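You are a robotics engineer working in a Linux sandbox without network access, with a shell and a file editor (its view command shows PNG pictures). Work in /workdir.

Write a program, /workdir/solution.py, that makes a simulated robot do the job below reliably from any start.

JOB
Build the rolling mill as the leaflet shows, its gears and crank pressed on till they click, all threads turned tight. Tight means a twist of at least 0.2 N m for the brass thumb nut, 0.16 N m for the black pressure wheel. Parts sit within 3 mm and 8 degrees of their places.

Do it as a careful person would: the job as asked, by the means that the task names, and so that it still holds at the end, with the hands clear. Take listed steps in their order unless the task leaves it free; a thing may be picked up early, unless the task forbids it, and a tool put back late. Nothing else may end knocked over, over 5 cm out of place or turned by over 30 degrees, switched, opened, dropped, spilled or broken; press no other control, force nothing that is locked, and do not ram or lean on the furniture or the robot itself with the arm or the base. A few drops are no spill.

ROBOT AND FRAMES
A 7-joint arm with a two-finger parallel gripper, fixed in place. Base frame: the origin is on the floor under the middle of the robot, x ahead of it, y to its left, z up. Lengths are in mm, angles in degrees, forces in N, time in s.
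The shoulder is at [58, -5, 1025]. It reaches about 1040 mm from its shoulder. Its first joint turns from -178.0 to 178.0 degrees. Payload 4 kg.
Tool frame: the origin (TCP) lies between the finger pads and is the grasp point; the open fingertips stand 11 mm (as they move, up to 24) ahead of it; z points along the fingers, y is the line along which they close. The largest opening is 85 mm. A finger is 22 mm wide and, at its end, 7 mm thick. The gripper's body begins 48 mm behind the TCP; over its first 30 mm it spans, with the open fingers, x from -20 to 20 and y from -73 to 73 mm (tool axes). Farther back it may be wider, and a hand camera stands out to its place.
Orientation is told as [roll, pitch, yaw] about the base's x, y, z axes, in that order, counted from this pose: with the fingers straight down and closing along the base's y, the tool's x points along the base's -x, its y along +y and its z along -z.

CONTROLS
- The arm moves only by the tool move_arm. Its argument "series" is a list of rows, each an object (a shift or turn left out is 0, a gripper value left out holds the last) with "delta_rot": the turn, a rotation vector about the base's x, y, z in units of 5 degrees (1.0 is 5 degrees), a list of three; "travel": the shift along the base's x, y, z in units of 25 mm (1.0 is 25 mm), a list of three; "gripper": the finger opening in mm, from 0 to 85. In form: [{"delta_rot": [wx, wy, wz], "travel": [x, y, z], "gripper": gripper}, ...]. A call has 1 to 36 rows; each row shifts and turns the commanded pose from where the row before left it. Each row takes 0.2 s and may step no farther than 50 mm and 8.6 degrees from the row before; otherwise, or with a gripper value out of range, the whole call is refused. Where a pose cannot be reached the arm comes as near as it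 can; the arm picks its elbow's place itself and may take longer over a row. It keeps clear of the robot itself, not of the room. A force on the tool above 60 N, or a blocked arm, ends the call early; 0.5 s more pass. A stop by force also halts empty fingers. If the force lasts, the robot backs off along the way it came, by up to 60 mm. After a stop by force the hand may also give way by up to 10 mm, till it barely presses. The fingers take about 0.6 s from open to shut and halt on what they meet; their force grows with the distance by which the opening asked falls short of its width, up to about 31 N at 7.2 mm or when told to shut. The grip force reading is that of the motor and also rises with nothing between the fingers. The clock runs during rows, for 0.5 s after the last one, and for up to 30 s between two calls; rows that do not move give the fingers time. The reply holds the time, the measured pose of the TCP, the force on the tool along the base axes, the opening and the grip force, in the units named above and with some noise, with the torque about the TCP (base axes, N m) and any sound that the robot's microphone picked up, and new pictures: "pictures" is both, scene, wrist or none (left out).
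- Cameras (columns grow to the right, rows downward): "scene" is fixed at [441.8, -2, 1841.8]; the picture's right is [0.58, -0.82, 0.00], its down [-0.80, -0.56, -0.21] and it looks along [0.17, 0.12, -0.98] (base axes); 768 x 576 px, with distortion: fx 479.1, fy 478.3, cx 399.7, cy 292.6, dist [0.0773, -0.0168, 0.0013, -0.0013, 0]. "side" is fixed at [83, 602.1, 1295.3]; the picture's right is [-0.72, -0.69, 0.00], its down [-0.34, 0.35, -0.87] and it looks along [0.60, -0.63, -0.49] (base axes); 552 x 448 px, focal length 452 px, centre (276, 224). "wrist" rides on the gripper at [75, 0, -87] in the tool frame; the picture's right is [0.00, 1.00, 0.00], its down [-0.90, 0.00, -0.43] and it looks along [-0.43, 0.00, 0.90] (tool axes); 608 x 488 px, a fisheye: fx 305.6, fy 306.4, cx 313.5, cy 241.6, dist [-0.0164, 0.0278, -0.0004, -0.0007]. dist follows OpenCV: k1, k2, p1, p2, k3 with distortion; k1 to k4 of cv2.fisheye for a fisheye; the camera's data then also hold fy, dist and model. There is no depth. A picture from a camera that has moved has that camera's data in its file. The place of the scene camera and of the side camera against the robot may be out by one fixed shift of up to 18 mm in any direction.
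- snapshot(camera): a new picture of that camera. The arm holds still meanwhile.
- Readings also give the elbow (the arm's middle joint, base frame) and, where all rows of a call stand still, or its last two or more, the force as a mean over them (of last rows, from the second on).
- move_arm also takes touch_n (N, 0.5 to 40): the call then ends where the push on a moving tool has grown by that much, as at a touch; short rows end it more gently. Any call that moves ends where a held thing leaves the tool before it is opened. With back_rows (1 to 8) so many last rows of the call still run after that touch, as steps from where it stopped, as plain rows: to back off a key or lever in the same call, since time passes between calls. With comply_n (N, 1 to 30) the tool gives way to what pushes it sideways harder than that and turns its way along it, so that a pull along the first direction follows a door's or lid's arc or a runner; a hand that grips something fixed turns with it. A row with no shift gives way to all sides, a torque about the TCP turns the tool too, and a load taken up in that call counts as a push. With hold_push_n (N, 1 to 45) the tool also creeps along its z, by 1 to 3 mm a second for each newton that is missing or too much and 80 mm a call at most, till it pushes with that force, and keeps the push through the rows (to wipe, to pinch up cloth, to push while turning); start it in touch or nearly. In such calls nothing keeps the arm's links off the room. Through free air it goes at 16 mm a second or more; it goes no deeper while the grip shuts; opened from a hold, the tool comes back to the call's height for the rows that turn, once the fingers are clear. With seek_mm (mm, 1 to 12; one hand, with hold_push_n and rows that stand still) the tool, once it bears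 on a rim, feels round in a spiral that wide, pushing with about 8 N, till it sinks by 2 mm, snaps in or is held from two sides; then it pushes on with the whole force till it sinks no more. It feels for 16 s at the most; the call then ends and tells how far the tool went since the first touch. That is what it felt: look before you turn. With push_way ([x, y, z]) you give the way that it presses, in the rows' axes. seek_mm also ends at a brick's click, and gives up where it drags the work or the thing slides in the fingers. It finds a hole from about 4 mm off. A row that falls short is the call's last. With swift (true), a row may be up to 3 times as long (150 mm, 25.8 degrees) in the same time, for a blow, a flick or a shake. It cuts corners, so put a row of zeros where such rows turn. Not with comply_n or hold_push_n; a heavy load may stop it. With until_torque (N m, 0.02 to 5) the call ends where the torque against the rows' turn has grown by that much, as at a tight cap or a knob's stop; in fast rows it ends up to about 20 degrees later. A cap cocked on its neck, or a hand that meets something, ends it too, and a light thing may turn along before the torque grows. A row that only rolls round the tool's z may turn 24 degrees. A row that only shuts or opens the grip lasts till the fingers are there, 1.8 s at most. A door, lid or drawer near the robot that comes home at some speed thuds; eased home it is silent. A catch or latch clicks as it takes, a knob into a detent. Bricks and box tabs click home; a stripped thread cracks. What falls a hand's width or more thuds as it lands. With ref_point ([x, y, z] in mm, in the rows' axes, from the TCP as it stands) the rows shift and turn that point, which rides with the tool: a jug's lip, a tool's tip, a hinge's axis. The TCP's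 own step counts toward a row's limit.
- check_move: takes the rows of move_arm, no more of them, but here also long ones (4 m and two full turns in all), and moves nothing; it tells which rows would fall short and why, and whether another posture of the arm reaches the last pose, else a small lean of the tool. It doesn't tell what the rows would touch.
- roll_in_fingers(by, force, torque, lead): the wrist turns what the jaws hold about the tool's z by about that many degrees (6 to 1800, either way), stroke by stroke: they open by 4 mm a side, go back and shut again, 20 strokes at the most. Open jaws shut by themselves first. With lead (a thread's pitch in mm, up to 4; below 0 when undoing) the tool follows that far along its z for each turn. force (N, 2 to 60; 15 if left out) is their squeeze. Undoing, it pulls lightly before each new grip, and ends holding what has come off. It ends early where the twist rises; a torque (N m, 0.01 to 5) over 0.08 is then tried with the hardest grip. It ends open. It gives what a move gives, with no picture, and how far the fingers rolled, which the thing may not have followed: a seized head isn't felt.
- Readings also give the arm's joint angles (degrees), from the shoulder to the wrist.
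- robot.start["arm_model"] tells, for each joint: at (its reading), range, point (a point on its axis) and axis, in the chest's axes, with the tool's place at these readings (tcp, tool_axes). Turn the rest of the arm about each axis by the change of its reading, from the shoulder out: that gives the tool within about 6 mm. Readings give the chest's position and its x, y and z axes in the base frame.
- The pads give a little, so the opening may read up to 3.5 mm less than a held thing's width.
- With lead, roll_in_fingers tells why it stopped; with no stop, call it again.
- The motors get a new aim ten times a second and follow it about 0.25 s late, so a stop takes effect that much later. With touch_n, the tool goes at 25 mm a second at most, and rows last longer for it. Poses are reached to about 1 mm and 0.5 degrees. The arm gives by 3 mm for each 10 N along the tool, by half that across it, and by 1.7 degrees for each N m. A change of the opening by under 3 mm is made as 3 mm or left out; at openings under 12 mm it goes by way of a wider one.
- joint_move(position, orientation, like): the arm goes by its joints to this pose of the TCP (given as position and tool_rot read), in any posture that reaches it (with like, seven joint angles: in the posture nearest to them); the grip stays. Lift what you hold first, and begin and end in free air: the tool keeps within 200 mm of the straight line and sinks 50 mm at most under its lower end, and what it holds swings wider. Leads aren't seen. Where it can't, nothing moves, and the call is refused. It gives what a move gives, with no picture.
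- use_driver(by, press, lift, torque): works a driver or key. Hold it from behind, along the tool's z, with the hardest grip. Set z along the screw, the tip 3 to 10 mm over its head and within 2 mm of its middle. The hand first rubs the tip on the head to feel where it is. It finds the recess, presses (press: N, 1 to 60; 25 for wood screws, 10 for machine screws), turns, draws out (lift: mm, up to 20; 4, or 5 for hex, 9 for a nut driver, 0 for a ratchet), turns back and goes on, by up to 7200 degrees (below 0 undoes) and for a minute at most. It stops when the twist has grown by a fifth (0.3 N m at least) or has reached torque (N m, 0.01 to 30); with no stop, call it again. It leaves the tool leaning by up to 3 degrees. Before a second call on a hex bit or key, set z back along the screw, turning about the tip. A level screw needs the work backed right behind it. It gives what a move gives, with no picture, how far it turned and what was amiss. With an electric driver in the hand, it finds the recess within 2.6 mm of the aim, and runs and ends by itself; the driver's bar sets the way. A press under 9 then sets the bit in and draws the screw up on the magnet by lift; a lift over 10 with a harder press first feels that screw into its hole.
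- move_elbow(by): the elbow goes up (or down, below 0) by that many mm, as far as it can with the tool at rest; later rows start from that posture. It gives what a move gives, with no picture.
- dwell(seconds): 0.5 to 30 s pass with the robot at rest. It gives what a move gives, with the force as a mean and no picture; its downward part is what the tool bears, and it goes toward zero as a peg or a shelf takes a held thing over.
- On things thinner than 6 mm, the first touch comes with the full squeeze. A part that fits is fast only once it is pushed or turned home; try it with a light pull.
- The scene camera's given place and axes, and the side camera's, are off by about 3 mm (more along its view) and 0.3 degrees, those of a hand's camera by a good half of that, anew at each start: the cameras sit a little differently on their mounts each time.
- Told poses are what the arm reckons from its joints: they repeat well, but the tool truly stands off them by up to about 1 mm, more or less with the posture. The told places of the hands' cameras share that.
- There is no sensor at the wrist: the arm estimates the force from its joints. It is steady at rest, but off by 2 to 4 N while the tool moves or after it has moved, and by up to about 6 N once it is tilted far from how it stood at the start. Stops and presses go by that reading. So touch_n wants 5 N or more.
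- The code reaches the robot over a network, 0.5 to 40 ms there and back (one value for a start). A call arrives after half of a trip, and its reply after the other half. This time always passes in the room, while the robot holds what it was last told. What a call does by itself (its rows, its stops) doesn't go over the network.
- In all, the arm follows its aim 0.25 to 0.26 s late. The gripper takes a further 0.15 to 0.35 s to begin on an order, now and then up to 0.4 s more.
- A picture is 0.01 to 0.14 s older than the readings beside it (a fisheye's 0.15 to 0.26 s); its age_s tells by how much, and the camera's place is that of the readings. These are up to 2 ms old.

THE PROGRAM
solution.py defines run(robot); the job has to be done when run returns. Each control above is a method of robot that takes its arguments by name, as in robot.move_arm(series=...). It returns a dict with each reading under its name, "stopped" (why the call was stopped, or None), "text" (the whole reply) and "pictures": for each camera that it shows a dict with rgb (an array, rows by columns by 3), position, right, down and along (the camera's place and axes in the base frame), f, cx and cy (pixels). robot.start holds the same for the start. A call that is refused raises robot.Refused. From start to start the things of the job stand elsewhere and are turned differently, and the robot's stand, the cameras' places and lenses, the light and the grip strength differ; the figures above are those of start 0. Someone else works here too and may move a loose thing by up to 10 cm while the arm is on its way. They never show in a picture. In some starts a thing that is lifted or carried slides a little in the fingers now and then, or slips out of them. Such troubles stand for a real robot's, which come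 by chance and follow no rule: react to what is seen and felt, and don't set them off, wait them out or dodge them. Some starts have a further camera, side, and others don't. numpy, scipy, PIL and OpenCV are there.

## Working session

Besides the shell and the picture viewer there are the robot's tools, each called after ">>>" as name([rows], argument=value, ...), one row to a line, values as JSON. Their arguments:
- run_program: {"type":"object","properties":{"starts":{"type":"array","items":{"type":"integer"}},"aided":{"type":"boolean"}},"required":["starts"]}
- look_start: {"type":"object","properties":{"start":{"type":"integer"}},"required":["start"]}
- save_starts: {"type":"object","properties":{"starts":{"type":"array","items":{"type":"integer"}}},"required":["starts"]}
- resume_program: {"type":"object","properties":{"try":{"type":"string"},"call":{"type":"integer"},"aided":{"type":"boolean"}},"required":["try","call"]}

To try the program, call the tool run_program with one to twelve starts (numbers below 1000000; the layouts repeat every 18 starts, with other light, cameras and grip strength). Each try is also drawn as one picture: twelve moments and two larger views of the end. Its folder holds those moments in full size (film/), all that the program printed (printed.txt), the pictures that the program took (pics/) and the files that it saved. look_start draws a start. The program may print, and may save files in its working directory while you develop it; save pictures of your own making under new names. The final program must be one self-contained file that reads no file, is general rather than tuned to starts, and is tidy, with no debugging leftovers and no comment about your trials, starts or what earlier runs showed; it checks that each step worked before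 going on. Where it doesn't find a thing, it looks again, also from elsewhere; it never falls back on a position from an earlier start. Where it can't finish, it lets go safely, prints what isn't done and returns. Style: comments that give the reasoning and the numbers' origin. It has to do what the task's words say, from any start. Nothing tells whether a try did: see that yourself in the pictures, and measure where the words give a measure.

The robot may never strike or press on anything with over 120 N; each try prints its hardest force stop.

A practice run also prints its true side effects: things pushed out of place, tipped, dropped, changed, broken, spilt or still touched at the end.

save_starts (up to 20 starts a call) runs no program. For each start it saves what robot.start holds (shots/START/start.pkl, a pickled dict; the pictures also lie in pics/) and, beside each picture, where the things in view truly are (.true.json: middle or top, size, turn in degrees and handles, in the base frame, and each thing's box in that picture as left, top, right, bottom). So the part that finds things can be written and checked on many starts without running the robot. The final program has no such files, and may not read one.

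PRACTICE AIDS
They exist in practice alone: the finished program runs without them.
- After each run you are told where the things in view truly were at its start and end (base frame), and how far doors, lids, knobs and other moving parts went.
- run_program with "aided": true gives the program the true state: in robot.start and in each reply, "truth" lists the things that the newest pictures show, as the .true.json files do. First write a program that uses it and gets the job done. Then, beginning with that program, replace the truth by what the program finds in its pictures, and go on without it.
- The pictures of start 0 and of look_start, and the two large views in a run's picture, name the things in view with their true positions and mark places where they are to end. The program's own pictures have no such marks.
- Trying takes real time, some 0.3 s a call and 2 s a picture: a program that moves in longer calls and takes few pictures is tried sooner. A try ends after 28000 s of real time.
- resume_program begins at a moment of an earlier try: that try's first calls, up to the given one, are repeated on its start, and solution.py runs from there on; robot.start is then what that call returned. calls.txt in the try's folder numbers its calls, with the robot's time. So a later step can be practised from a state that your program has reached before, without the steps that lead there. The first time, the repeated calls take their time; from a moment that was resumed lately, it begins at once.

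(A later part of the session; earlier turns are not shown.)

```bash
cd /workdir; cat src/50_bench.py
```

```text
# ---------------------------------------------------------------- finding things

def tint(logs):
    """Brightness, red over green and green over blue from the logarithms of R, G and B."""
    return np.stack([logs[..., 1], logs[..., 0] - logs[..., 1], logs[..., 1] - logs[..., 2]], -1)


class Bench:
    """What is known of the table top, the mill and the things round it."""

    def __init__(self, mill):
        self.mill = mill
        self.things, self.stands = [], []
        self.area = Box((-330, 530), (-240, 400), 1e3)      # until the table's edges are seen
        self.leaflet = mill @ shift(0, 140, 0)
        self.wood = None

    @property
    def level(self):
        return self.mill[2, 3]

    def solids(self, *but):
        return [(FRAME, self.mill)] + [(t.shape, t.pose) for t in self.things if t not in but]

    def colours(self, view):
        """Each pixel's colour class. Colours are taken relative to the wood nearby, which takes
        out the light's and the camera's cast; the bounds lie midway between the materials."""
        if not hasattr(view, "colours"):
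            tints = tint(2 * np.log(view.image))
            if self.wood is None:
                ring = [self.mill @ turn(Z, angle) @ [radius, 0, 0, 1]
                        for angle in range(0, 360, 5) for radius in (110, 130, 150)]
                pixels = view.project(np.array(ring)[:, :3])
                self.wood = np.median(sample(tints, pixels[view.within(pixels)]), 0)
            small = tints[::4, ::4]
            wooden = view.open_pixels[::4, ::4] & (norm((small - self.wood) / [1.5, 0.08, 0.13]) < 1)
            wooden = wooden.astype(np.float32)[..., None].repeat(3, 2)
            sums, counts = (sum(w * cv2.GaussianBlur(m, (0, 0), s) for s, w in ((7, 1), (30, 0.02)))
                            for m in (wooden * small, wooden))
            view.tints = tints - cv2.resize((sums + 1e-5 * self.wood) / (counts + 1e-5), tints.shape[1::-1])
            light, red, yellow = view.tints.transpose(2, 0, 1)
            view.colours = np.select(
                [red < -0.33, (red > 0.35) & (red > yellow),
                 (light < -0.9) & (yellow < 0.2) | (light < -0.25) & (red + yellow < -0.2),
                 red + yellow < -0.25, (yellow - 2.5 * red > 0.15) & (yellow > 0.25),
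                 (red > 0.05) & (yellow > 0.1), (light > 0.28) & (yellow > -0.1), abs(light) < 0.4],
                range(OTHER), OTHER).astype(np.uint8)
        return view.colours

    def painted(self, view, kind):
        """The mask of the pixels that have a kind's colours; dark steel may pass for black."""
        also = {RED: BLACK, STEEL: BLACK, BLACK: STEEL, BRASS: GLARE, BRONZE: GLARE}.get(kind.colour)
        return (self.colours(view) == kind.colour) | (self.colours(view) == also)

    def unexplained(self, view, *but):
        taken = np.any([view.cover(shape, pose) for shape, pose in self.solids(*but)], 0)
        return view.open_pixels & ~grow(taken, 2)

    def table_pixels(self, view):
        if not hasattr(view, "table"):
            pixels = np.indices(view.rgb.shape[:2])[::-1, 1::3, 1::3].transpose(1, 2, 0)
            table = self.on_table(view.on_level(pixels, self.level), 3) & (view.rays(pixels)[..., 2] < -0.3)
            view.table = cv2.resize(table.astype(np.uint8), view.rgb.shape[1::-1]) > 0
        return view.table

    def overlap(self, view, kind, pose, free):
        """The share of its outline that has its colour, less the share of a band round it that has."""
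        inside, painted = view.cover(kind.shape, pose), self.painted(view, kind)
        band = grow(inside, 4) & ~grow(inside, 1) & free & self.table_pixels(view)
        inside = ~grow(~inside, 1)
        if (inside & free).sum() <= 0.4 * inside.sum() or not band.any():
            return None
        spilt = painted & (self.colours(view) != BLACK) if kind.colour == STEEL else painted
        share = painted[inside & free].mean() - spilt[band].mean()
        if kind.colour == BRONZE:
            # The two bearings differ in where their notch is, so the face opposite has to look even.
            back, out = (20, 1) if kind is UPPER else (0, -1)
            if out * unit(apply(inv(pose), view.eye))[2] > 0.5:
                light = sample(view.tints, view.project(apply(pose, [[0, y, back] for y in range(-10, 11)])))
                share -= np.clip(4 * (light[:, 0].std() - 0.03), 0, 0.4)
        if kind in (LONG, SHORT):
            # The rollers' polished flanks mirror the wood; what tells them apart is where they end.
            changes = []
            for end, out in ((kind.shape.lo[0], -1), (kind.shape.hi[0], 1)):
                points = apply(pose, [[[end + s * out * d, 0, 0] for d in range(5, 13)] for s in SIDES])
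                if view.marked(free, points).mean(1).min() < 0.5:
                    return None
                before, beyond = view.marked(grow(spilt & free, 1), points).mean(1)
                changes.append(before - beyond * view.marked(view.table, points[1]).all())
            share = 0.5 * share + 0.7 * min(changes)
        return share

    def presence(self, view, thing):
        """The share of a thing that shows its colour where it should be, or None if it is hidden."""
        points = in_sight(view, thing.shape, thing.pose, thing.shape.core, self.solids(thing))
        if len(points) > 0.1 * len(thing.shape.core):
            return view.marked(self.painted(view, thing.kind), apply(thing.pose, points)).mean()

    def audit(self, view):
        """Strikes off the loose parts that a picture shows to be gone, and returns them."""
        near = [t for t in self.things if t.loose and t.kind in PARTS and self.remoteness(view, t.middle) < 330]
        shares = [self.presence(view, thing) for thing in near]
        print('   audit', [(t.kind.name, round(s, 2)) for t, s in zip(near, shares) if s is not None and s < 0.7])
        gone = [thing for thing, share in zip(near, shares) if share is not None and share < 0.3]
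        self.things = [thing for thing in self.things if thing not in gone]
        return gone

    def blobs(self, view, free):
        """Patches of the parts' colours on the table: (colour, middle of what they show, pixels)."""
        for colour in range(GLARE):
            mask = np.isin(self.colours(view), [colour] + [GLARE] * (colour in (BRASS, BRONZE)))
            mask = (mask & free & self.table_pixels(view)).astype(np.uint8)
            mask = grow(cv2.morphologyEx(mask, cv2.MORPH_OPEN, np.ones((5, 5))), 1)
            count, labels, stats, centres = cv2.connectedComponentsWithStats(mask.astype(np.uint8))
            for k in range(1, count):
                point = view.on_level(centres[k], self.level + 15)
                area = stats[k, cv2.CC_STAT_AREA] * (norm(point - view.eye) / view.f[0]) ** 2
                # The least that a part shows is the crank handle's end, 170 square mm.
                if 130 < area < 20000 and norm(point - view.eye) < 600:
                    yield colour, point, np.nonzero(labels == k)

    def on_table(self, points, margin=0.0):
        """Which points lie over the table, short of its edges and of the leaflet."""
        inside = self.area.distance(apply(inv(self.mill), points)) < -margin
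        behind = Box(225, (0, 1e3), 1e3).distance(apply(inv(self.leaflet), points)) < margin
        return inside & ~behind

    def map_table(self, views):
        """Finds the table's edges and the leaflet's foot from where the views show bare wood."""
        grid = np.stack(np.meshgrid(np.arange(-600.0, 800, 4), np.arange(-400.0, 700, 4), 0), -1)[:, :, 0]
        seen, wooden = np.zeros((2,) + grid.shape[:2])
        for view in views:
            points = apply(self.mill, grid)
            masks = np.dstack([self.unexplained(view), self.colours(view) == WOOD]).astype(np.float32)
            free, wood = (sample(masks, view.project(points)) > 0.5).transpose(2, 0, 1)
            free &= unit(view.eye - points)[..., 2] > 0.5
            seen, wooden = seen + free, wooden + (free & wood)
        labels, _ = ndimage.label(ndimage.binary_opening(wooden > 0.2 * seen, iterations=2))
        top = labels == np.argmax(np.bincount(labels[labels > 0]))
        lo, hi = np.percentile(grid[top], (0.2, 99.8), axis=0)
        self.area = Box((lo[0] - 2, hi[0] + 2), (lo[1] - 2, hi[1] + 2), 1e3)
        # The leaflet hides a stretch of the table that is wider than any part, 140 mm.
        hidden = ~top & (self.area.distance(grid * [1, 0, 1]) < 0) & (grid[..., 1] > 80)
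        hidden = cv2.morphologyEx(hidden.astype(np.uint8), cv2.MORPH_OPEN, np.ones((35, 35))) > 0
        columns = np.flatnonzero(hidden.any(0))
        rim = grid[hidden.argmax(0)[columns], columns]
        lines = [shift(point) @ turn(Z, yaw) for point in rim[::3] for yaw in range(-30, 31)
                 if abs(point[0]) < 150]
        foot = max(lines, key=lambda line: (abs(apply(inv(line), rim)[:, 1]) < 4).sum())
        along, off, _ = apply(inv(foot), grid[~top & (self.area.distance(grid) < 0)]).T
        along = along[abs(off - 12) < 6]
        middle = max(range(-200, 200, 4), key=lambda x: (abs(along - x) < 210).sum())
        self.leaflet = self.mill @ foot @ shift(middle, 0, 0)

    def find_block(self, views):
        """The wooden block has the table's colour, but shows two dark holes 64 mm apart."""
        found = []
        for view in views:
            light = np.where(self.colours(view) >= BRONZE, view.tints[..., 0], 0).astype(np.float32)
            dark = (cv2.medianBlur(cv2.GaussianBlur(light, (0, 0), 5), 5) - cv2.GaussianBlur(light, (0, 0), 1.5))
            peaks = (dark == cv2.dilate(dark, np.ones((9, 9)))) & (dark > 0.15) & self.unexplained(view)
            holes = [view.on_level(pixel[::-1], self.level + 15) for pixel in np.argwhere(peaks)]
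            holes = [hole for hole in holes if self.on_table(hole) and norm(hole - view.eye) < 480]
            for a, b in itertools.combinations(holes, 2):
                if abs(norm(a - b) - 64) < 3:
                    pose = shift((a + b) / 2 - 15 * Z) @ turn(Z, heading(a - b))
                    found.append(fit_pose([view], BLOCK.shape, pose, [3, 3, 0, 0, 0, 3]))
        pose, score = max(found, key=lambda entry: entry[1], default=(None, 0))
        if score > 0.4:
            self.things.append(Thing(BLOCK, pose))
            self.things[-1].score = score

    def missing(self):
        return [kind for kind in PARTS if sum(t.kind is kind for t in self.things) < kind.count]

    def take_stock(self, views):
        """Names the patches that no known thing accounts for: first the parts that plainly lie
        as laid out, then, of the kinds still missing, also fallen and doubtful ones."""
        for rests, least in ((1, 1.35), (None, 1.35), (None, 1.15)):
            options = [(kind, rest) for kind in self.missing() for rest in kind.rests[:rests]]
            if not options:
                break
            free = {view: self.unexplained(view) for view in views}
            patches = [(view, *blob) for view in views for blob in self.blobs(view, free[view])]
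            new, tried = [], []
            for view, colour, point, pixels in sorted(patches, key=lambda p: self.remoteness(p[0], p[2])):
                if free[view][pixels].mean() < 0.45 or sum(c == colour and norm(p - point) < 25 for c, p in tried) > 1:
                    continue
                tried.append((colour, point))
                score, thing = self.identify(view, point, [o for o in options if o[0].colour == colour], free)
                if score > least:
                    thing.score = score; thing.alt = max([s for s, t in self.last if t.kind is not thing.kind] or [0])
                    new.append(thing)
                    free = {v: mask & ~grow(v.cover(thing.shape, thing.pose), 2) for v, mask in free.items()}
            for thing in sorted(new, key=lambda t: -t.score):
                if thing.kind in self.missing():
                    self.things.append(thing)
                    print('   found', thing.kind.name, apply(inv(self.mill), thing.middle), thing.pose[2, :3], round(thing.score, 2), round(thing.alt, 2))

    def remoteness(self, view, point):
        """A point's distance from the camera, with more added the less is seen of its surroundings."""
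        if not hasattr(view, "clear"):
            view.clear = view.open_pixels & ~view.cover(FRAME, self.mill)
        ring = [point + 30 * turn(Z, angle)[:3, 0] for angle in range(0, 360, 45)]
        return norm(point - view.eye) + 400 * (1 - view.marked(view.clear, ring).mean())

    def identify(self, view, point, options, free):
        """The best (score, thing) among the (kind, rest) options for a patch seen at a point.

        The score adds the shares of matching edges and colour: 1.4 and more for the right part.
        """
        near = sorted((v for v in free if v is not view and self.remoteness(v, point) < 520),
                      key=lambda v: self.remoteness(v, point))
        views, found = [view] + near[:1], []
        for kind, rest in options:
            # Of the crank, the patch is its red handle; of a roller, its body.
            seen = kind.shape.hulls[2 if kind in (CRANK, WHEEL) else 0].mean(0)
            middle = view.on_level(view.project(point), self.level + apply(rest, seen)[2])
            poses = [shift(middle) @ turn(Z, yaw) @ shift(-apply(rest, seen)) @ rest
                     for yaw in kind.yaws(rest, 15 if kind.shape.radius < 40 else 6)]
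            possible = grow(self.painted(view, kind), 6) | ~free[view]
            poses = [p for p in poses if view.marked(possible, apply(p, kind.shape.points[::5])).mean() > 0.7]
            poses = search(view, kind.shape, poses, 6 + 0.35 * kind.shape.radius, free[view])[:2]
            for pose in poses + [p @ turn(Z, 180) for p in poses if kind in (LONG, SHORT)]:
                pose, edges = fit_pose(views, kind.shape, pose, [5, 5, 0, 0, 0, 8], self.solids())
                shares = [self.overlap(v, kind, pose, free[v]) for v in views]
                if self.on_table(pose[:3, 3]):
                    found.append((edges + np.mean([s for s in shares if s is not None] or [0]), Thing(kind, pose)))
        self.last = found
        return max(found, key=lambda entry: entry[0], default=(0, None))
```

```bash
cd /workdir; cat src/60_plan.py src/65_steps.py
```

```text
# ---------------------------------------------------------------- planning grips

def rims(height, width, lowest=None, yaws=range(0, 180, 15), x=0.0):
    return [(shift(x, 0, height) @ turn(Z, yaw), width, lowest) for yaw in yaws]


# Where a kind can be gripped: (a pose in its axes whose y is the closing line, the width there,
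# the least height in that pose's axes for the pads). The blocks keep their lower ends free for
# the slot; the steel tables are also taken off centre, since the columns flank their inner half.
HANDLES = {
    LOWER: rims(12.5, 15, -2.5, [90]) + rims(10, 15, None, [90]) + rims(10, 28.8, None, [0]),
    SPACER: rims(26, 15, -7, [90]) + rims(17.5, 15, None, [90]) + rims(17.5, 28.8, None, [0]),
    LONG: rims(0, 34, -8, [0]),
    TABLE: rims(5, 43.8, None, [0]) + [(shift(0, y, 5) @ turn(Z, 90), 44, None) for y in (0, 12, 17, 21)],
    PLATE: rims(14, 26, -4),
    NUT: rims(9, 24.4, -5.5, [0]) + rims(8, 24.4, None, [0]),
    WHEEL: rims(38, 25.6, -5.5, [0]) + rims(26, 35.8, None, [0])
    + [(shift(0, 0, 17) @ OVER, 15.2, -4), (shift(0, 0, 22.2) @ turn(X, -90), 44.4, None)],
    TEE: rims(22, 16, -12.5, (-15, 0, 15)) + rims(4, 48) + rims(31.6, 52, -15, [90]),
    BRASS_GEAR: [(turn(Y, 90), 34.4, -6.5)],
    CRANK: rims(8, 19.8) + rims(26, 15.6, -14, range(0, 180, 30), x=39),
}
HANDLES.update({UPPER: HANDLES[LOWER], SHORT: HANDLES[LONG], BLACK_GEAR: HANDLES[BRASS_GEAR]})
PLAY = 6            # by how much the fingers open to let go of a part in the mill
STEEPEST = 60       # leaning further, the hand's body would touch the table
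FLOOR_GAP = 0.9     # the tool lands within about that of its aim


class Grip:
    """The tool's pose in a part's axes, the part's width there, and how poor a hold that is."""

    def __init__(self, pose, width, cost):
        self.pose, self.width, self.cost = pose, width, cost


# One carry: the part's pose in the turn that suits the grip, where to, and whether that is its goal.
Leg = collections.namedtuple("Leg", "cost thing grip pose to last", defaults=[None] * 4)


@functools.cache
def grips(kind):
    """All ways to hold a kind. For each handle and lean, the pads are set where they cover the
    most of it while they clear the table under it, or under it in two rests for turning it over."""
    flips = kind.twins + ([] if kind.axis is None else [turn(kind.axis, 180)])
    offsets = np.array([[x, 0, z] for x in np.arange(-9.0, 10) for z in np.arange(-12, 6, 0.5)])
    rests = [shift(0, 0, -kind.stand.hi[2])] + kind.rests[1:] if kind.stand else kind.rests
    found = []
    for handle, width, lowest in HANDLES[kind]:
        face = np.array([[x, width / 2 - 0.25, z] for x in range(-20, 21) for z in range(-20, 21)])
        face = face[kind.shape.distance(apply(handle, face)) < 0] * [1, 0, 1]
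        corners = np.array(list(itertools.product((-11, 11), (-width / 2 - 12, width / 2 + 12), [0])))
        for lean in range(-180, 180, 5):
            leaning = handle @ turn(Y, lean)
            floors = [(rest @ flip @ leaning)[2] for rest in rests for flip in flips]
            floors = [floor for floor in floors if angle_between(floor[:3], Z) < STEEPEST + 1]
            if not floors:
                continue
            points = apply(turn(Y, -lean), face) - offsets[:, None]
            covered = (abs(points[..., 0]) < 10.1) & (points[..., 2] > 0.4)
            weights = (covered / np.maximum(covered.sum(1, keepdims=True), 1))[..., None]
            # How well the pads resist turning grows with the spread of their contact; 4 mm is ample.
            spread = np.sqrt(abs((weights * points ** 2).sum(1) - (weights * points).sum(1) ** 2).sum(1))
            depth = (weights * points).sum(1)[:, 2]
            cost = (0.6 * np.maximum(0, 4 - spread) + 0.15 * np.maximum(0, 7 - depth)
                    + abs(offsets - [0, 0, -8]) @ [0.1, 0, 0.02])
            tips = offsets[:, None] + corners
            if lowest is not None:
                cost[apply(turn(Y, lean), tips)[..., 2].min(1) < lowest] = np.inf
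            cost[spread < 1.1] = np.inf
            clear = [(tips @ floor[:3] + floor[3]).min(1) >= FLOOR_GAP for floor in floors]
            choices = [np.where(a & b, cost, np.inf) for a in clear for b in clear]
            for best in {np.argmin(choice) for choice in choices if choice.min() < np.inf}:
                for flip in (0, 180):
                    pose = leaning @ shift(offsets[best] + tip_reach(width) * Z) @ turn(Z, flip) @ FINGERS_DOWN
                    if gap(hand_shape(width + 3), pose, kind.shape, np.eye(4)) > 0.7:
                        found.append(Grip(pose, width, cost[best]))
    return found


@functools.cache
def grip_arrays(kind):
    ways = grips(kind)
    return np.array([grip.pose for grip in ways]), np.array([hand_shape(grip.width).corners for grip in ways])


@functools.cache
def twins(kind):
    """The turns that leave a kind looking the same."""
    spins = [np.eye(4)] if kind.axis is None else [turn(kind.axis, angle) for angle in range(0, 360, 15)]
    return np.array([twin @ spin for twin in kind.twins for spin in spins])


def gap(a, pose_a, b, pose_b, enough=30.0):
    """About the least distance between two shapes, or enough if it is more."""
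    least = enough
    for one, other, change in ((a, b, inv(pose_b) @ pose_a), (b, a, inv(pose_a) @ pose_b)):
        points = apply(change, one.points)
        points = points[((points > other.lo - enough) & (points < other.hi + enough)).all(1)]
        if len(points):
            least = min(least, other.distance(points).min())
    return least


class Planner:
    """Chooses how to take a part to its goal: at once, or by way of free places on the table
    where it is beyond upright reach, hemmed in, or lying the wrong way for its last grip."""

    # The A3 leaflet leans back by 28 degrees on a prop of its own width.
    LEAFLET = Shape([Box(215, (-8, 150), (0, 300))], step=25)

    def __init__(self, arm, bench):
        self.arm, self.bench = arm, bench

    def room(self, shape, pose, *but, enough=6.0):
        """How near a shape comes to the things, the leaflet and the wall at the table's right."""
        bench, back = self.bench, inv(pose)
        solids = bench.solids(*but) + bench.stands + [(self.LEAFLET, bench.leaflet @ turn(X, -28))]
        distances = shape.distance(apply(back, [apply(place, other.middle) for other, place in solids]))
        least = min(enough, bench.area.hi[0] - 6 - apply(inv(bench.mill) @ pose, shape.points)[:, 0].max())
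        for (other, place), distance in zip(solids, distances):
            if least > 0 and distance < other.radius + least:
                least = gap(shape, pose, other, place, least)
        return least

    def opening(self, tool, width, thing, plays=(16, 9), way=Z):
        """The first opening, with so much play, that has room on its way to a grip, and that room."""
        for play in plays:
            room = 6
            for step in (0, 15, 30):
                if room > 0:
                    room = self.room(hand_shape(width + play), shift(step * way) @ tool, thing, enough=room)
            if room >= 3:
                break
        return width + play, room

    def spots(self, thing):
        """The places with the most room round them, in bands of distance from the shoulder."""
        bench, area = self.bench, self.bench.area
        points = apply(bench.mill, [[x, y, 0] for x in np.arange(area.lo[0], area.hi[0] - 70, 12)
                                    for y in np.arange(area.lo[1], 200, 12)])
        points = points[bench.on_table(points, thing.shape.radius + 35)]
        room = np.full(len(points), 70.0)
        for shape, pose in bench.solids(thing) + bench.stands:
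            flat = norm((points[:, None] - apply(pose, shape.points[::7]))[..., :2]).min(1)
            room = np.minimum(room, flat - (30 if shape is FRAME else 0) - thing.shape.radius)
        merit = room - 0.03 * norm(points - thing.middle)
        bands = (norm((points - self.arm.shoulder)[:, :2]) // 70).astype(int)
        best = [np.argmax(np.where(bands == band, merit, -np.inf)) for band in range(5, 12) if band in bands]
        return [(points[k], (70 - merit[k]) / 40) for k in best if room[k] > 8]

    def lay_bys(self, thing):
        """The poses in which a part can be put down on the way, each with its cost."""
        kind = thing.kind
        rests = kind.rests[1:] if kind.stand else kind.rests[:1 if thing.pose[2, 2] > 0.99 else None]
        for rest, (spot, cost) in itertools.product(rests, self.spots(thing)):
            centred = shift(apply(rest, kind.shape.middle) * [-1, -1, 0]) @ rest
            # A wheel stands on the tip of its screw, where it easily topples.
            shaky = kind is WHEEL and rest is kind.rests[0]
            for yaw in kind.yaws(rest, 20):
                yield shift(spot) @ turn(Z, yaw) @ centred, cost / 2 + 2 * shaky

    def reach_costs(self, kind, pose):
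        """For each of a part's twins and grips, what it costs the arm to be there."""
        holds, corners = grip_arrays(kind)
        tools = (pose @ twins(kind))[:, None] @ holds
        lean = np.degrees(np.arccos(np.clip(-tools[..., 2, 2], -1, 1)))
        t, g = np.nonzero(lean < STEEPEST + 1)
        height = (corners[g] @ tools[t, g, 2, :3, None]).min((1, 2)) + tools[t, g, 2, 3] - self.bench.level
        t, g = (index[height > FLOOR_GAP - 0.5] for index in (t, g))
        costs = np.full(lean.shape, np.inf, np.float32)
        costs[t, g] = self.arm.strain(tools[t, g]) + lean[t, g] / 40 + abs(self.arm.posture(tools[t, g])[2]) / 300
        return costs

    def route(self, thing, goal, shunned=()):
        """The first leg of the cheapest way to the goal, or to any free place if that is None."""
        kind, ways, spins = thing.kind, grips(thing.kind), twins(thing.kind)
        own = np.array([grip.cost + 2 * shunned.count(grip) for grip in ways])
        places = [thing.pose, thing.pose if goal is None else goal]
        costs, checked = [self.reach_costs(kind, place) for place in places], set()

        def cheapest(legs):
            """The cost and the (place, twin, grip) chain of the best way in so many legs."""
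            table = np.array([cost.min(0) for cost in costs])
            ends = np.arange(len(places)) > 1 if goal is None else np.arange(len(places)) == 1
            while True:
                left = [np.where(ends, 0, np.inf)]
                for _ in range(legs):
                    left.append((table + (table + left[-1][:, None]).min(0) + own).min(1))
                    left[-1][1] = np.inf
                if left[-1][0] == np.inf:
                    return np.inf, None
                chain, place = [], 0
                for after in left[-2::-1]:
                    total = table[place] + own + table + after[:, None]
                    total[0] = np.inf
                    to, g = np.unravel_index(total.argmin(), total.shape)
                    chain, place = chain + [(p, costs[p][:, g].argmin(), g) for p in (place, to)], to
                # Collisions take long to check, so only the best chain's grips are checked.
                if checked.issuperset(chain):
                    return left[-1][0] + 4 * legs, chain
                for p, t, g in set(chain) - checked:
                    checked.add((p, t, g))
                    leaving = ([PLAY], self.bench.mill[:3, :3] @ unit(APPROACH[kind])) if p == 1 else ()
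                    room = self.opening(places[p] @ spins[t] @ ways[g].pose, ways[g].width, thing, *leaving)[1]
                    costs[p][t, g] += np.inf if room < 0.8 else 0.5 * max(0, 4 - room)
                    table[p, g] = costs[p][:, g].min()

        best = cheapest(1)
        if best[0] > 10:
            for place, extra in self.lay_bys(thing):
                places.append(place)
                costs.append(self.reach_costs(kind, place) + extra)
            for legs in [1] if goal is None else [2, 3, 4]:
                if legs == 2 or best[0] == np.inf:
                    best = min(best, cheapest(legs), key=lambda entry: entry[0])
        if best[1] is None:
            return Leg(np.inf, thing)
        (_, first, g), (to, last, _) = best[1][:2]
        self.chain = [(places[p] @ spins[t] @ ways[g].pose, ways[g]) for p, t, g in best[1]]; self.n = len(checked) #DEV
        return Leg(best[0], thing, ways[g], thing.pose @ spins[first], places[to] @ spins[last], to == 1)


# ---------------------------------------------------------------- the leaflet's steps

LOWER_AXIS, UPPER_AXIS, PLATE_TOP = SILL + 20, SILL + 20 + 35, TOP + 9
STEPS = (
    [(LOWER, shift(s * SLOT, 0, SILL)) for s in SIDES]
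    + [(LONG, shift(0, 0, LOWER_AXIS))]
    + [(SPACER, shift(s * SLOT, 0, LOWER_AXIS)) for s in SIDES]
    + [(SHORT, shift(0, 0, UPPER_AXIS))]
    + [(UPPER, shift(s * SLOT, 0, UPPER_AXIS)) for s in SIDES]
    + [(TABLE, shift(0, s * PEG, PEDESTAL)) for s in SIDES]
    + [(PLATE, shift(0, 0, TOP))]
    + [(NUT, shift(s * SLOT, s * STUD, PLATE_TOP)) for s in SIDES]
    + [(WHEEL, shift(s * SLOT, 0, PLATE_TOP - 11)) for s in SIDES]
    + [(TEE, shift(0, 0, TOP + 18.8)),
       (BRASS_GEAR, shift(60.5, 0, LOWER_AXIS)), (BLACK_GEAR, shift(60.5, 0, UPPER_AXIS)),
       (CRANK, shift(67.5, 0, LOWER_AXIS) @ turn(Y, 90))])

# From where a part is let go to where it hangs 5 mm clear of its slot, pegs, stud or shaft.
APPROACH = {LOWER: 12.5 * Z, UPPER: 12.5 * Z, SPACER: 22 * Z, LONG: 70 * Z, SHORT: 35 * Z, TABLE: 16 * Z,
            PLATE: 30 * Z, NUT: 13.5 * Z, WHEEL: 12 * Z, TEE: 23 * Z,
            BRASS_GEAR: 37 * X, BLACK_GEAR: 20 * X, CRANK: 24 * X}
# Per threaded kind: how far above its seat the thread takes it, the height of the TCP over its
# foot for turning it, and the torque, which is the job's with a good third added.
THREADS = {NUT: (7.5, 28.0, 0.28), WHEEL: (4.0, 56.5, 0.23)}
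PITCH = 1.25        # M8


def release_pose(kind, seat):
    """Where a part is let go. The slots are too narrow for the fingers, so a block is put in as
    far as it stands out of them and slides down the rest."""
    if kind in THREADS:
        return shift(0, 0, THREADS[kind][0]) @ seat
    depth = {LOWER: 7.5, UPPER: 7.5, SPACER: 17}.get(kind)
    return seat if depth is None else at(seat, [seat[0, 3], 0, TOP - depth])
```

```bash
cd /workdir; cat src/70_builder.py dev/log.py dev/ck.py
```

```text
# ---------------------------------------------------------------- the work

LEVEL_FIT = [4, 4, 0, 0, 0, 6]      # a thing on the table can only shift and turn in its plane
WIDE = (7, 5, 4, 3, 2, 1.5, 1.5)    # search widths in pixels for a pose that may be 3 mm out
# Places (mill axes) whose pictures together cover the table from two sides.
SURVEY = [(-210, 70), (-210, -110), (0, -130), (190, -110), (370, -110), (370, 120), (190, 100), (0, 100)]


class Builder:
    def __init__(self, robot):
        self.robot, self.arm = robot, Arm(robot)
        self.bench = self.planner = None
        self.held = self.grip = self.in_hand = self.looks_like = None
        self.way_out = 30 * Z
        self.last_seen = None       # where to begin looking for a missing part

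    # ---- looking

    def spot_mill(self, picture):
        """The frame's rough pose in the scene camera's picture, and how well it matches."""
        view = View(picture)
        _, red, yellow = tint(2 * np.log(view.image)).transpose(2, 0, 1)
        green = cv2.morphologyEx(((red < -0.18) & (yellow > 0.03)).astype(np.uint8), cv2.MORPH_CLOSE, np.ones((3, 3)))
        _, _, stats, centres = cv2.connectedComponentsWithStats(green)
        found = []
        for k in np.argsort(-stats[1:, cv2.CC_STAT_AREA])[:3] + 1:
            # The search begins at a usual table's height, 750 mm, and the fit corrects it.
            foot = view.on_level(centres[k], 800) - 50 * Z
            poses = search(view, FRAME, [shift(foot) @ turn(Z, yaw) for yaw in range(0, 180, 10)], 70, view.open_pixels)
            found += [fit_pose([view], FRAME, pose, [10, 10, 10, 0, 0, 5]) for pose in poses[:4]]
        pose, score = max(found, key=lambda entry: entry[1], default=(np.eye(4), 0))
        # The frame looks the same from both sides; its front is the side that the robot stands on.
        return pose @ turn(Z, 180 * (apply(inv(pose), self.arm.shoulder)[1] > 0)), score

    def get_bearings(self):
        """Finds the frame, how the camera sits on the hand, the table and all the parts."""
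        arm = self.arm
        mill, score = self.spot_mill(self.robot.start["pictures"]["scene"])
        print('scene', mill[:3, 3], score)
        toward = unit((arm.shoulder - mill[:3, 3]) * [1, 1, 0])
        arm.unwind(mill[:3, 3] + 110 * toward + 340 * Z)
        views = [arm.look(arm.stance(mill[:3, 3] + 60 * toward + 300 * Z))]
        poses = search(views[0], FRAME, [shift(0, 0, z) @ mill for z in range(-40, 41, 10)], 30, views[0].open_pixels)
        mill, score = max((fit_pose(views, FRAME, pose, [10, 10, 10, 0, 0, 3], reaches=WIDE) for pose in poses[:3]),
                          key=lambda entry: entry[1])
        print('wrist', mill[:3, 3], score)
        for spin in (100, 0, -100):
            pose = arm.stance(mill[:3, 3] + 190 * Z, 0, spin) @ shift(-20, 0, 0)
            views.append(arm.look(*arm.sweep(arm.aim, pose)))
        self.bench = bench = Bench(mill)
        self.planner = Planner(arm, bench)
        self.last_seen = mill[:3, 3]
        views += [self.look_at(apply(mill, [x, y, 0]), 340) for x, y in SURVEY]
        self.calibrate(views, 10)
        bench.map_table(views)
        bench.take_stock(views)
        bench.find_block(views)
        bench.stands = [(t.kind.stand, t.pose) for t in bench.things if t.kind.stand]
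        # Pictures from above cannot tell a higher table from a camera that sits lower on the hand.
        rise = shift(0, 0, self.feel_table() - bench.level)
        bench.mill, arm.mount = rise @ bench.mill, inv(rise) @ arm.mount
        for thing in bench.things:
            thing.pose = rise @ thing.pose
        bench.stands = [(shape, rise @ pose) for shape, pose in bench.stands]
        self.calibrate(views, 0)
        print('mill', bench.mill[:3, 3], 'rise', rise[2, 3], 'missing', [k.name for k in bench.missing()])

    def calibrate(self, views, height_spread):
        """Fits the frame's pose and the camera's place on the hand to views from many sides."""
        mill, mount = self.bench.mill, self.arm.mount
        terms = [(view, visible_edges(view, FRAME, mill),
                  lambda x, tool=view.tool: inv(tool @ nudge(mount, x[6:])) @ nudge(mill, x[:6])) for view in views]
        x, score = fit_edges(terms, [10, 10, height_spread, 0, 0, 3, 3, 3, 3, 0.3, 0.3, 0.3], WIDE)
        print('mount', x, score)
        self.bench.mill, self.arm.mount = nudge(mill, x[:6]), nudge(mount, x[6:])
        for view in views:
            view.pose = view.tool @ self.arm.mount

    def feel_table(self):
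        """The table's height, from a light touch of the shut fingertips on bare wood."""
        arm, bench = self.arm, self.bench
        spots = self.planner.spots(Thing(NUT, bench.mill))
        poses = [(arm.stance(spot + tip_reach(0) * Z), cost) for spot, cost in spots]
        for pose, _ in sorted(poses, key=lambda entry: entry[1] + arm.strain(entry[0]))[:3]:
            arm.go(*self.way_to(shift(0, 0, 50) @ pose), grip=0, rest=2)
            if arm.move(shift(0, 0, 7) @ pose, touch_n=8) is None:
                arm.move(shift(0, 0, -8) @ pose, touch_n=6, pace=2)
            level = arm.place[2] - tip_reach(0)
            arm.go(shift(0, 0, 60) @ pose)
            if abs(level - bench.level) < 5:
                return level
        return bench.level

    def look_at(self, point, distance):
        """A picture of a point from as steeply above it as the arm can reach."""
        arm = self.arm
        for lean in range(5, 75, 5):
            pose = arm.stance(point, lean) @ shift(-arm.mount[:3, 3] - distance * unit([-0.1, 0, 1]))
            pose[2, 3] = max(pose[2, 3], self.bench.level + 215)
            if arm.strain(pose) < 1.5:
                break
        return arm.look(*self.way_to(arm.within_reach(pose)), grip=85)

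    def find_missing(self):
        """Looks for the missing parts round where they were last, then all over the table."""
        bench = self.bench
        stops = [self.last_seen + 70 * turn(Z, angle)[:3, 0] for angle in (0, 180, 90, 270)]
        stops = [apply(inv(bench.mill), stop)[:2] for stop in stops]
        views = []
        for x, y in stops + SURVEY:
            views.append(self.look_at(apply(bench.mill, [np.clip(x, -280, 380), np.clip(y, -140, 130), 0]), 300))
            bench.audit(views[-1])
            if len(views) > 1:
                bench.take_stock(views[-3:])
            if not bench.missing():
                return
        raise Trouble("not found: " + ", ".join(kind.name for kind in bench.missing()))

    # ---- moving

    def bodies(self, pose):
        """What moves with the tool. Empty fingers may be opening or shutting on the way."""
        other = (self.held.shape, pose @ self.in_hand) if self.held else (hand_shape(85), pose)
        return [(hand_shape(self.arm.opening), pose), other]

    def clearance(self, pose, enough):
        return min(self.planner.room(shape, place, self.held, enough=enough) for shape, place in self.bodies(pose))

    def headroom(self, pose):
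        return min(apply(place, shape.points)[:, 2].min() for shape, place in self.bodies(pose)) - self.bench.level

    def way_to(self, pose):
        """Poses up, across and down to a pose. A part is carried no higher than it takes to clear
        the tallest loose one, 45 mm, and the mill, so that it would not fall far."""
        arm = self.arm
        steps, heights = [arm.aim] + arm.sweep(arm.aim, pose), []
        for step in steps:
            low = 55 - self.headroom(step)
            rises = (low if self.held else max(low, 0)) + np.arange(0, 200, 15)
            needed = self.clearance(shift(0, 0, rises[-1]) @ step, 14) - 0.5
            heights.append(step[2, 3] + next(r for r in rises if self.clearance(shift(0, 0, r) @ step, 14) > needed))
        heights = ndimage.maximum_filter1d(heights, 3)
        return [arm.within_reach(at(step, [*step[:2, 3], z])) for step, z in zip(steps, heights)] + [pose]

    # ---- taking and putting down

    def lose(self, thing, point):
        self.last_seen = np.array(point)
        self.bench.things = [t for t in self.bench.things if t is not thing]

    def pick(self, thing, grip, pose):
        """Takes the thing, whose pose is given in the turn that suits the grip."""
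        arm, bench = self.arm, self.bench
        tool = pose @ grip.pose
        opening, _ = self.planner.opening(tool, grip.width, thing)
        # Seen from straight above, its place does not depend on the table's exact height.
        above = shift(0, 0, 60) @ tool
        aside = (thing.middle - apply(above, arm.mount[:3, 3])) * [1, 1, 0]
        stands = [arm.within_reach(shift(part * aside + rise * Z) @ above) for part in (1, 0.5, 0) for rise in (0, 30)]
        stand = max(stands, key=lambda p: round(self.clearance(p, 10)) - 20 * np.isinf(arm.strain(p)))
        view = arm.look(*self.way_to(stand), grip=opening)
        guesses = [pose] + search(view, thing.shape, [nudge(pose, [0] * 5 + [yaw]) for yaw in range(-6, 7, 3)],
                                  7, view.open_pixels)[:2]
        seen, edges = max((fit_pose([view], thing.shape, guess, LEVEL_FIT, bench.solids(thing), WIDE[1:])
                           for guess in guesses), key=lambda entry: entry[1])
        if thing.kind.yaws(pose, 90)[-1] == 0:
            seen = at(pose, seen[:3, 3])
        thing.pose, tool = seen, seen @ grip.pose
        print('seen', seen[:3, 3] - pose[:3, 3], turn_between(pose, seen)[2:], round(edges, 2), bench.overlap(view, thing.kind, seen, bench.unexplained(view, thing)), bench.presence(view, thing)); tr(self, thing)
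        gone = bench.audit(view)
        if edges < 0.25:
            gone.append(thing)
        if gone:
            self.lose(gone[-1], gone[-1].middle)
            raise Trouble(f"the {gone[-1].kind.name} is not where it was")
        top = apply(seen, thing.shape.points)[:, 2].max()
        near = shift(0, 0, top + 6 - apply(tool, hand_shape(opening).corners)[:, 2].min()) @ tool
        arm.go(*self.way_to(near), rest=2)
        arm.move(tool, rest=1, touch_n=8)
        if norm(arm.place - tool[:3, 3]) < 3:
            in_hand = inv(arm.pose) @ seen
            view = arm.look(grip=0)
            if abs(arm.opening - grip.width) < 2.5:
                # Shutting centres the part between the pads.
                self.in_hand = shift(0, -apply(in_hand, grip.pose[:3, 3])[1], 0) @ in_hand
                self.held, self.grip = thing, grip
                self.looks_like = self.sight_held(view, self.in_hand)[0]
                return arm.go(arm.within_reach(shift(0, 0, 30) @ arm.aim), pace=15)
        self.lose(thing, thing.middle)
        raise Trouble(f"the fingers missed the {thing.kind.name}")

    def let_go(self, pose, way):
        """Opens, draws back and notes the part's pose."""
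        arm, thing = self.arm, self.held
        arm.go(grip=self.grip.width + PLAY, rest=2)
        thing.pose, self.held = pose, None
        arm.go(arm.within_reach(shift(40 * way) @ arm.aim), pace=15)

    def set_down(self, pose):
        arm = self.arm
        tool = pose @ inv(self.in_hand)
        arm.go(*self.way_to(shift(0, 0, 15) @ tool), rest=2)
        arm.move(shift(0, 0, -1) @ tool, touch_n=6, rest=1)
        self.let_go(pose, Z)

    def clear_up(self):
        """After a mishap: puts back what is still held, or notes its loss, and gets the hand clear."""
        arm = self.arm
        if self.held and not arm.empty():
            arm.move(shift(self.way_out) @ arm.aim, pace=15)
            if not arm.empty():
                return self.set_down(self.held.pose)
        if self.held:
            self.lose(self.held, arm.place)
            self.held = None
        elif arm.reply["gripper_force"] > 3 and arm.opening > 3:
            arm.move(grip=arm.opening + PLAY, rest=2)
        arm.move(arm.within_reach(shift(0, 0, 40) @ arm.aim), pace=15)

    # ---- putting in

    def sight_held(self, view, guess):
        """The held part's pose in the hand as a picture shows it, and the share of matched edges."""
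        terms = [(view, visible_edges(view, self.held.shape, view.tool @ guess, self.bench.solids(self.held)),
                  lambda x: inv(self.arm.mount) @ nudge(guess, x))]
        x, score = fit_edges(terms, [2, 2, 2, 0.5, 2, 0.5], WIDE)
        pose = nudge(guess, x)
        ray = unit(apply(guess, self.held.shape.middle) - self.arm.mount[:3, 3])
        d = apply(pose, self.held.shape.middle) - apply(guess, self.held.shape.middle)
        print('hand', d, x[3:], 'ray %.2f perp %.2f y %.2f' % (d @ ray, d @ np.cross(Y, ray), d[1]), round(score, 2)); tr(self, self.held, 1)
        return pose, score

    def aim_at(self, target, back):
        """Brings the part to just before its place in the mill (mill axes), sights the two
        together, and returns the tool's pose that puts it there."""
        arm, bench = self.arm, self.bench
        hover = bench.mill @ shift(back + 6 * unit(back)) @ target @ inv(self.in_hand)
        view = arm.look(*self.way_to(hover) if norm(hover[:3, 3] - arm.place) > norm(back) + 12 else [hover])
        mill, score = fit_pose([view], FRAME, bench.mill, [1, 1, 0, 0, 0, 0],
                               bench.solids(self.held)[1:] + [(self.held.shape, view.tool @ self.in_hand)])
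        print('frame', (inv(bench.mill) @ mill)[:3, 3], round(score, 2))
        if back[2] and score > 0.4 and norm((mill - bench.mill)[:3, 3]) < 1.5:
            bench.mill = between(bench.mill, mill, 0.4)
        seen, score = self.sight_held(view, self.looks_like)
        return bench.mill @ target @ inv(self.in_hand)

    def put_in(self, target):
        """Slides the held part into its place, feeling round for the way in if it meets a rim."""
        arm, kind = self.arm, self.held.kind
        way = self.bench.mill[:3, :3] @ unit(APPROACH[kind])
        pressed = not APPROACH[kind][2]
        arm.sounds.clear()
        for seek in (3, 5):
            tool = self.aim_at(target, APPROACH[kind])
            self.way_out = way * norm(APPROACH[kind])
            arm.go(shift(self.way_out) @ tool, rest=2)
            tr(self, self.held, 1)
            for _ in range(3):
                arm.move(shift(way * ((tool - arm.aim)[:3, 3] @ way - 0.5)) @ arm.aim, touch_n=7, rest=2)
                short = (arm.place - tool[:3, 3]) @ way
                print('   short', round(short, 1))
                if arm.empty():
                    raise Trouble(f"the {kind.name} left the fingers")
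                if short < 2.5 and not pressed:
                    return way
                arm.move(rest=4, hold_push_n=24 if pressed else 8, seek_mm=seek, push_way=(-way).tolist())
                left = (arm.place - tool[:3, 3]) @ way
                print('   left', round(left, 1), inv(self.bench.mill)[:3, :3] @ (arm.place - tool[:3, 3]))
                if {"snap", "click"} & set(arm.sounds) if pressed else left < 1:
                    return way
                if left > short - 2:
                    break
        raise Trouble(f"the {kind.name} does not go in")

    def tighten(self, thing, seat):
        arm = self.arm
        travel, height, torque = THREADS[thing.kind]
        tool = arm.stance(apply(self.bench.mill @ seat, [0, 0, travel + height]))
        arm.go(*self.way_to(shift(0, 0, 20) @ tool), grip=38, rest=2)
        arm.go(tool, touch_n=8, rest=1)
        turns = 0
        while turns < travel / PITCH + 3:
            rolled, stopped = arm.roll(min(1800, 360 * (travel / PITCH + 3.5 - turns)), lead=PITCH, torque=torque)
            turns += rolled / 360
            if stopped:
                break
        print('   turns', turns, stopped)
        arm.rise_and_untwist(tool[2, 3] + 45)
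        if "torque" not in stopped or turns < travel / PITCH - 1.5 or "crack" in arm.sounds:
            raise Trouble(f"the {thing.kind.name} did not come tight")

    def inspect(self, thing):
        view = self.look_at(thing.middle + 0.0 * Z, 200)
        pose, score = fit_pose([view], thing.shape, thing.pose, [2, 2, 2, 0, 0, 3], self.bench.solids(thing))
        print('INSPECT', thing.kind.name, self.bench.presence(view, thing), inv(self.bench.mill)[:3, :3] @ (pose - thing.pose)[:3, 3], turn_between(thing.pose, pose)[2:], round(score, 2)); tr(self, thing)

    def hemmed_in(self, thing):
        """Whether the mill, as built by the time of a part's step, would keep the hand from it."""
        bench = self.bench
        step = max(k for k, (kind, _) in enumerate(STEPS) if kind is thing.kind)
        later = copy.copy(bench)
        later.things = [thing] + [Thing(kind, bench.mill @ seat) for kind, seat in STEPS[:step]]
        return Planner(self.arm, later).route(thing, bench.mill @ release_pose(*STEPS[step])).grip is None

    def make_room(self):
        for thing in list(self.bench.things):
            if thing.kind in PARTS and norm(thing.middle - self.bench.mill[:3, 3]) < 140 and self.hemmed_in(thing):
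                leg = self.planner.route(thing, None)
                print('MAKE ROOM', thing.kind.name, leg.cost)
                try:
                    if leg.grip:
                        self.pick(thing, leg.grip, leg.pose)
                        self.set_down(leg.to)
                except Trouble as trouble:
                    print('TROUBLE', trouble)
                    self.clear_up()

    def mount(self, kind, seat):
        """One step of the leaflet, tried anew after each mishap."""
        bench, shunned = self.bench, []
        for _ in range(12):
            save_ck(self, kind.name)
            self.way_out = 30 * Z
            try:
                if bench.missing():
                    self.find_missing()
                goal = bench.mill @ release_pose(kind, seat)
                legs = [self.planner.route(t, goal, shunned) for t in bench.things if t.kind is kind and t.loose]
                cost, thing, grip, pose, to, last = min(legs, key=lambda leg: leg.cost)
                if grip is None:
                    break
                print('ROUTE', kind.name, round(cost, 1), last, 'w', grip.width, grip.pose[:3, 3], grip.pose[:3, 2], 'gripcost %.2f' % grip.cost)
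                shunned.append(grip)
                self.pick(thing, grip, pose)
                if not last:
                    self.set_down(to)
                    shunned.pop()
                    continue
                self.let_go(to if kind in THREADS else bench.mill @ seat, self.put_in(inv(bench.mill) @ to))
                thing.loose = False
            except Trouble as trouble:
                print('TROUBLE', trouble)
                self.clear_up()
                continue
            if kind in THREADS:
                self.inspect(thing)
                self.tighten(thing, seat)
                thing.pose = bench.mill @ seat
            return self.inspect(thing)
        raise Trouble(f"the {kind.name} could not be brought to its place")


def run(robot):
    builder = Builder(robot)
    builder.get_bearings()
    for kind, seat in STEPS:
        builder.mount(kind, seat)

# ======== dev logging ========
import pickle, time, sys, builtins, traceback, os
np.set_printoptions(precision=2, suppress=True, linewidth=170)
cv2.setNumThreads(1)
_LOG = open('log.txt', 'w', buffering=1)
def log(*a): builtins.print(*a, file=_LOG)
print = log
_STD = ('t','position','tool_rot','wrist_force','torque','opening','gripper_force','joint angles','elbow','chest position','chest axes',"joints allow a turn about the tool's z of",'mean force')
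class Logged:
    def __init__(s, r): s.r = r; s.start = r.start; s.Refused = r.Refused; s.n = 0; s.t0 = time.time()
    def __getattr__(s, name):
        f = getattr(s.r, name)
        def g(**k):
            r = f(**k); s.n += 1
            a = {x: (len(y) if x == 'series' else np.round(y, 2).tolist() if not isinstance(y, (str,bool)) else y) for x, y in k.items()}
            if 'series' in k and 'gripper' in k['series'][0]: a['g'] = round(k['series'][0]['gripper'], 1)
            a = ' '.join(f'{x}={y}' for x, y in a.items()).replace('series=', 'n').replace('pictures=wrist','pic')
            if 'position' in r:
                ex = ' | '.join(l for l in r['text'].split('\n') if l.split(':')[0] not in _STD)
                log(f"  #{s.n+s.n0} t{r['t']:.0f} {name[:4]} {a} p{r['position']} F{np.round(r.get('mean force', r['wrist_force']),1).tolist()} T{r['torque']} o{r['opening']} g{r['gripper_force']} j{np.round(r['joint angles']).astype(int)[2:].tolist()}".replace(', ', ' '), ex)
            elif name != 'snapshot': log(f'  #{s.n} {name}', r['text'][:300])
            return r
        return g
os.makedirs('v', exist_ok=True)
_VN = [0]
_vinit = View.__init__
def _vi(self, picture, tool=None, opening=None):
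    _vinit(self, picture, tool, opening); _VN[0] += 1; self.n = _VN[0]
    p = dict(picture); p['rgb'] = cv2.imencode('.png', self.rgb)[1]
    pickle.dump((p, tool, opening), open(f'v/{self.n}.pkl', 'wb')); log(f'  view {self.n}')
View.__init__ = _vi

# ======== dev checkpoints ========
def save_ck(b, name):
    B = b.bench; n = b.robot.n + b.robot.n0
    pickle.dump(dict(mount=b.arm.mount, mill=B.mill, lo=B.area.lo, hi=B.area.hi, leaflet=B.leaflet, wood=B.wood, stands=[(s is POCKET, p) for s, p in B.stands],
        things=[(t.kind.name, t.pose, t.loose) for t in B.things], aim=b.arm.aim, last_seen=b.last_seen), open(f'ck{n}.pkl', 'wb'))
    np.save('mount.npy', b.arm.mount); log(f'== ck {n} {name} real {time.time()-b.robot.t0:.0f}s cpu {time.process_time():.0f}s')
def load_ck(b, d, n):
    import glob
    c = pickle.load(open(glob.glob(f'/workdir/runs/{d:03d}_*/ck{n}.pkl')[0] if isinstance(d, int) else f'/workdir/runs/{d}/ck{n}.pkl', 'rb')); K = {k.name: k for k in PARTS + (BLOCK,)}
    b.arm.mount = c['mount']; B = b.bench = Bench(c['mill']); b.planner = Planner(b.arm, B); b.robot.n0 = n
    B.area.lo, B.area.hi, B.leaflet, B.wood = c['lo'], c['hi'], c['leaflet'], c['wood']
    B.stands = [(POCKET if k else CRADLE, p) for k, p in c['stands']]
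    for name, pose, loose in c['things']:
        B.things.append(Thing(K[name], pose)); B.things[-1].loose = loose
    b.last_seen = c.get('last_seen'); np.save('mount.npy', b.arm.mount); b.arm.aim = c['aim']
Logged.n0 = 0
_TN = {'lower bearing': 'bronze', 'upper bearing': 'bronze', 'spacer': 'spacer', 'long roller': 'long', 'short roller': 'short', 'steel table': 'feed', 'top plate': 'bridge', 'thumb nut': 'nut', 'pressure wheel': 'pressure', 'centre gear': 'silver', 'crank': 'crank'}
def tr(b, thing, held=0):
    T = [t for t in b.arm.reply.get('truth') or [] if _TN.get(thing.kind.name, thing.kind.name) in t['name']]
    if not T: return
    pose = b.arm.pose @ b.in_hand if held else thing.pose; m = apply(pose, thing.shape.middle)
    t = min(T, key=lambda t: norm(m - t['centre'])); d = t['centre'] - m
    if norm(d) < 40: log('   TRUE-est', 'tool' if held else 'mill', inv(b.arm.pose if held else b.bench.mill)[:3, :3] @ d, 'yaw', round(wrap(t['yaw'] - heading(pose[:3, 0]), 90)), 'tilt', t['tilt'], 'est tilt', round(angle_between(Z, pose[:3, 2])))
RESUME = None
def run(robot):
    robot = Logged(robot); b = Builder(robot)
    try:
        if RESUME: load_ck(b, *RESUME)
        else: b.get_bearings(); save_ck(b, "start"); b.make_room()
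        for kind, seat in STEPS:
            if not any(t.kind is kind and not t.loose and norm((b.bench.mill @ seat - t.pose)[:3, 3]) < 10 for t in b.bench.things): b.mount(kind, seat)
        save_ck(b, 'end'); log('ALL DONE')
    except Exception as e:
        log('FAILED', traceback.format_exc()); builtins.print('FAILED', repr(e))
```

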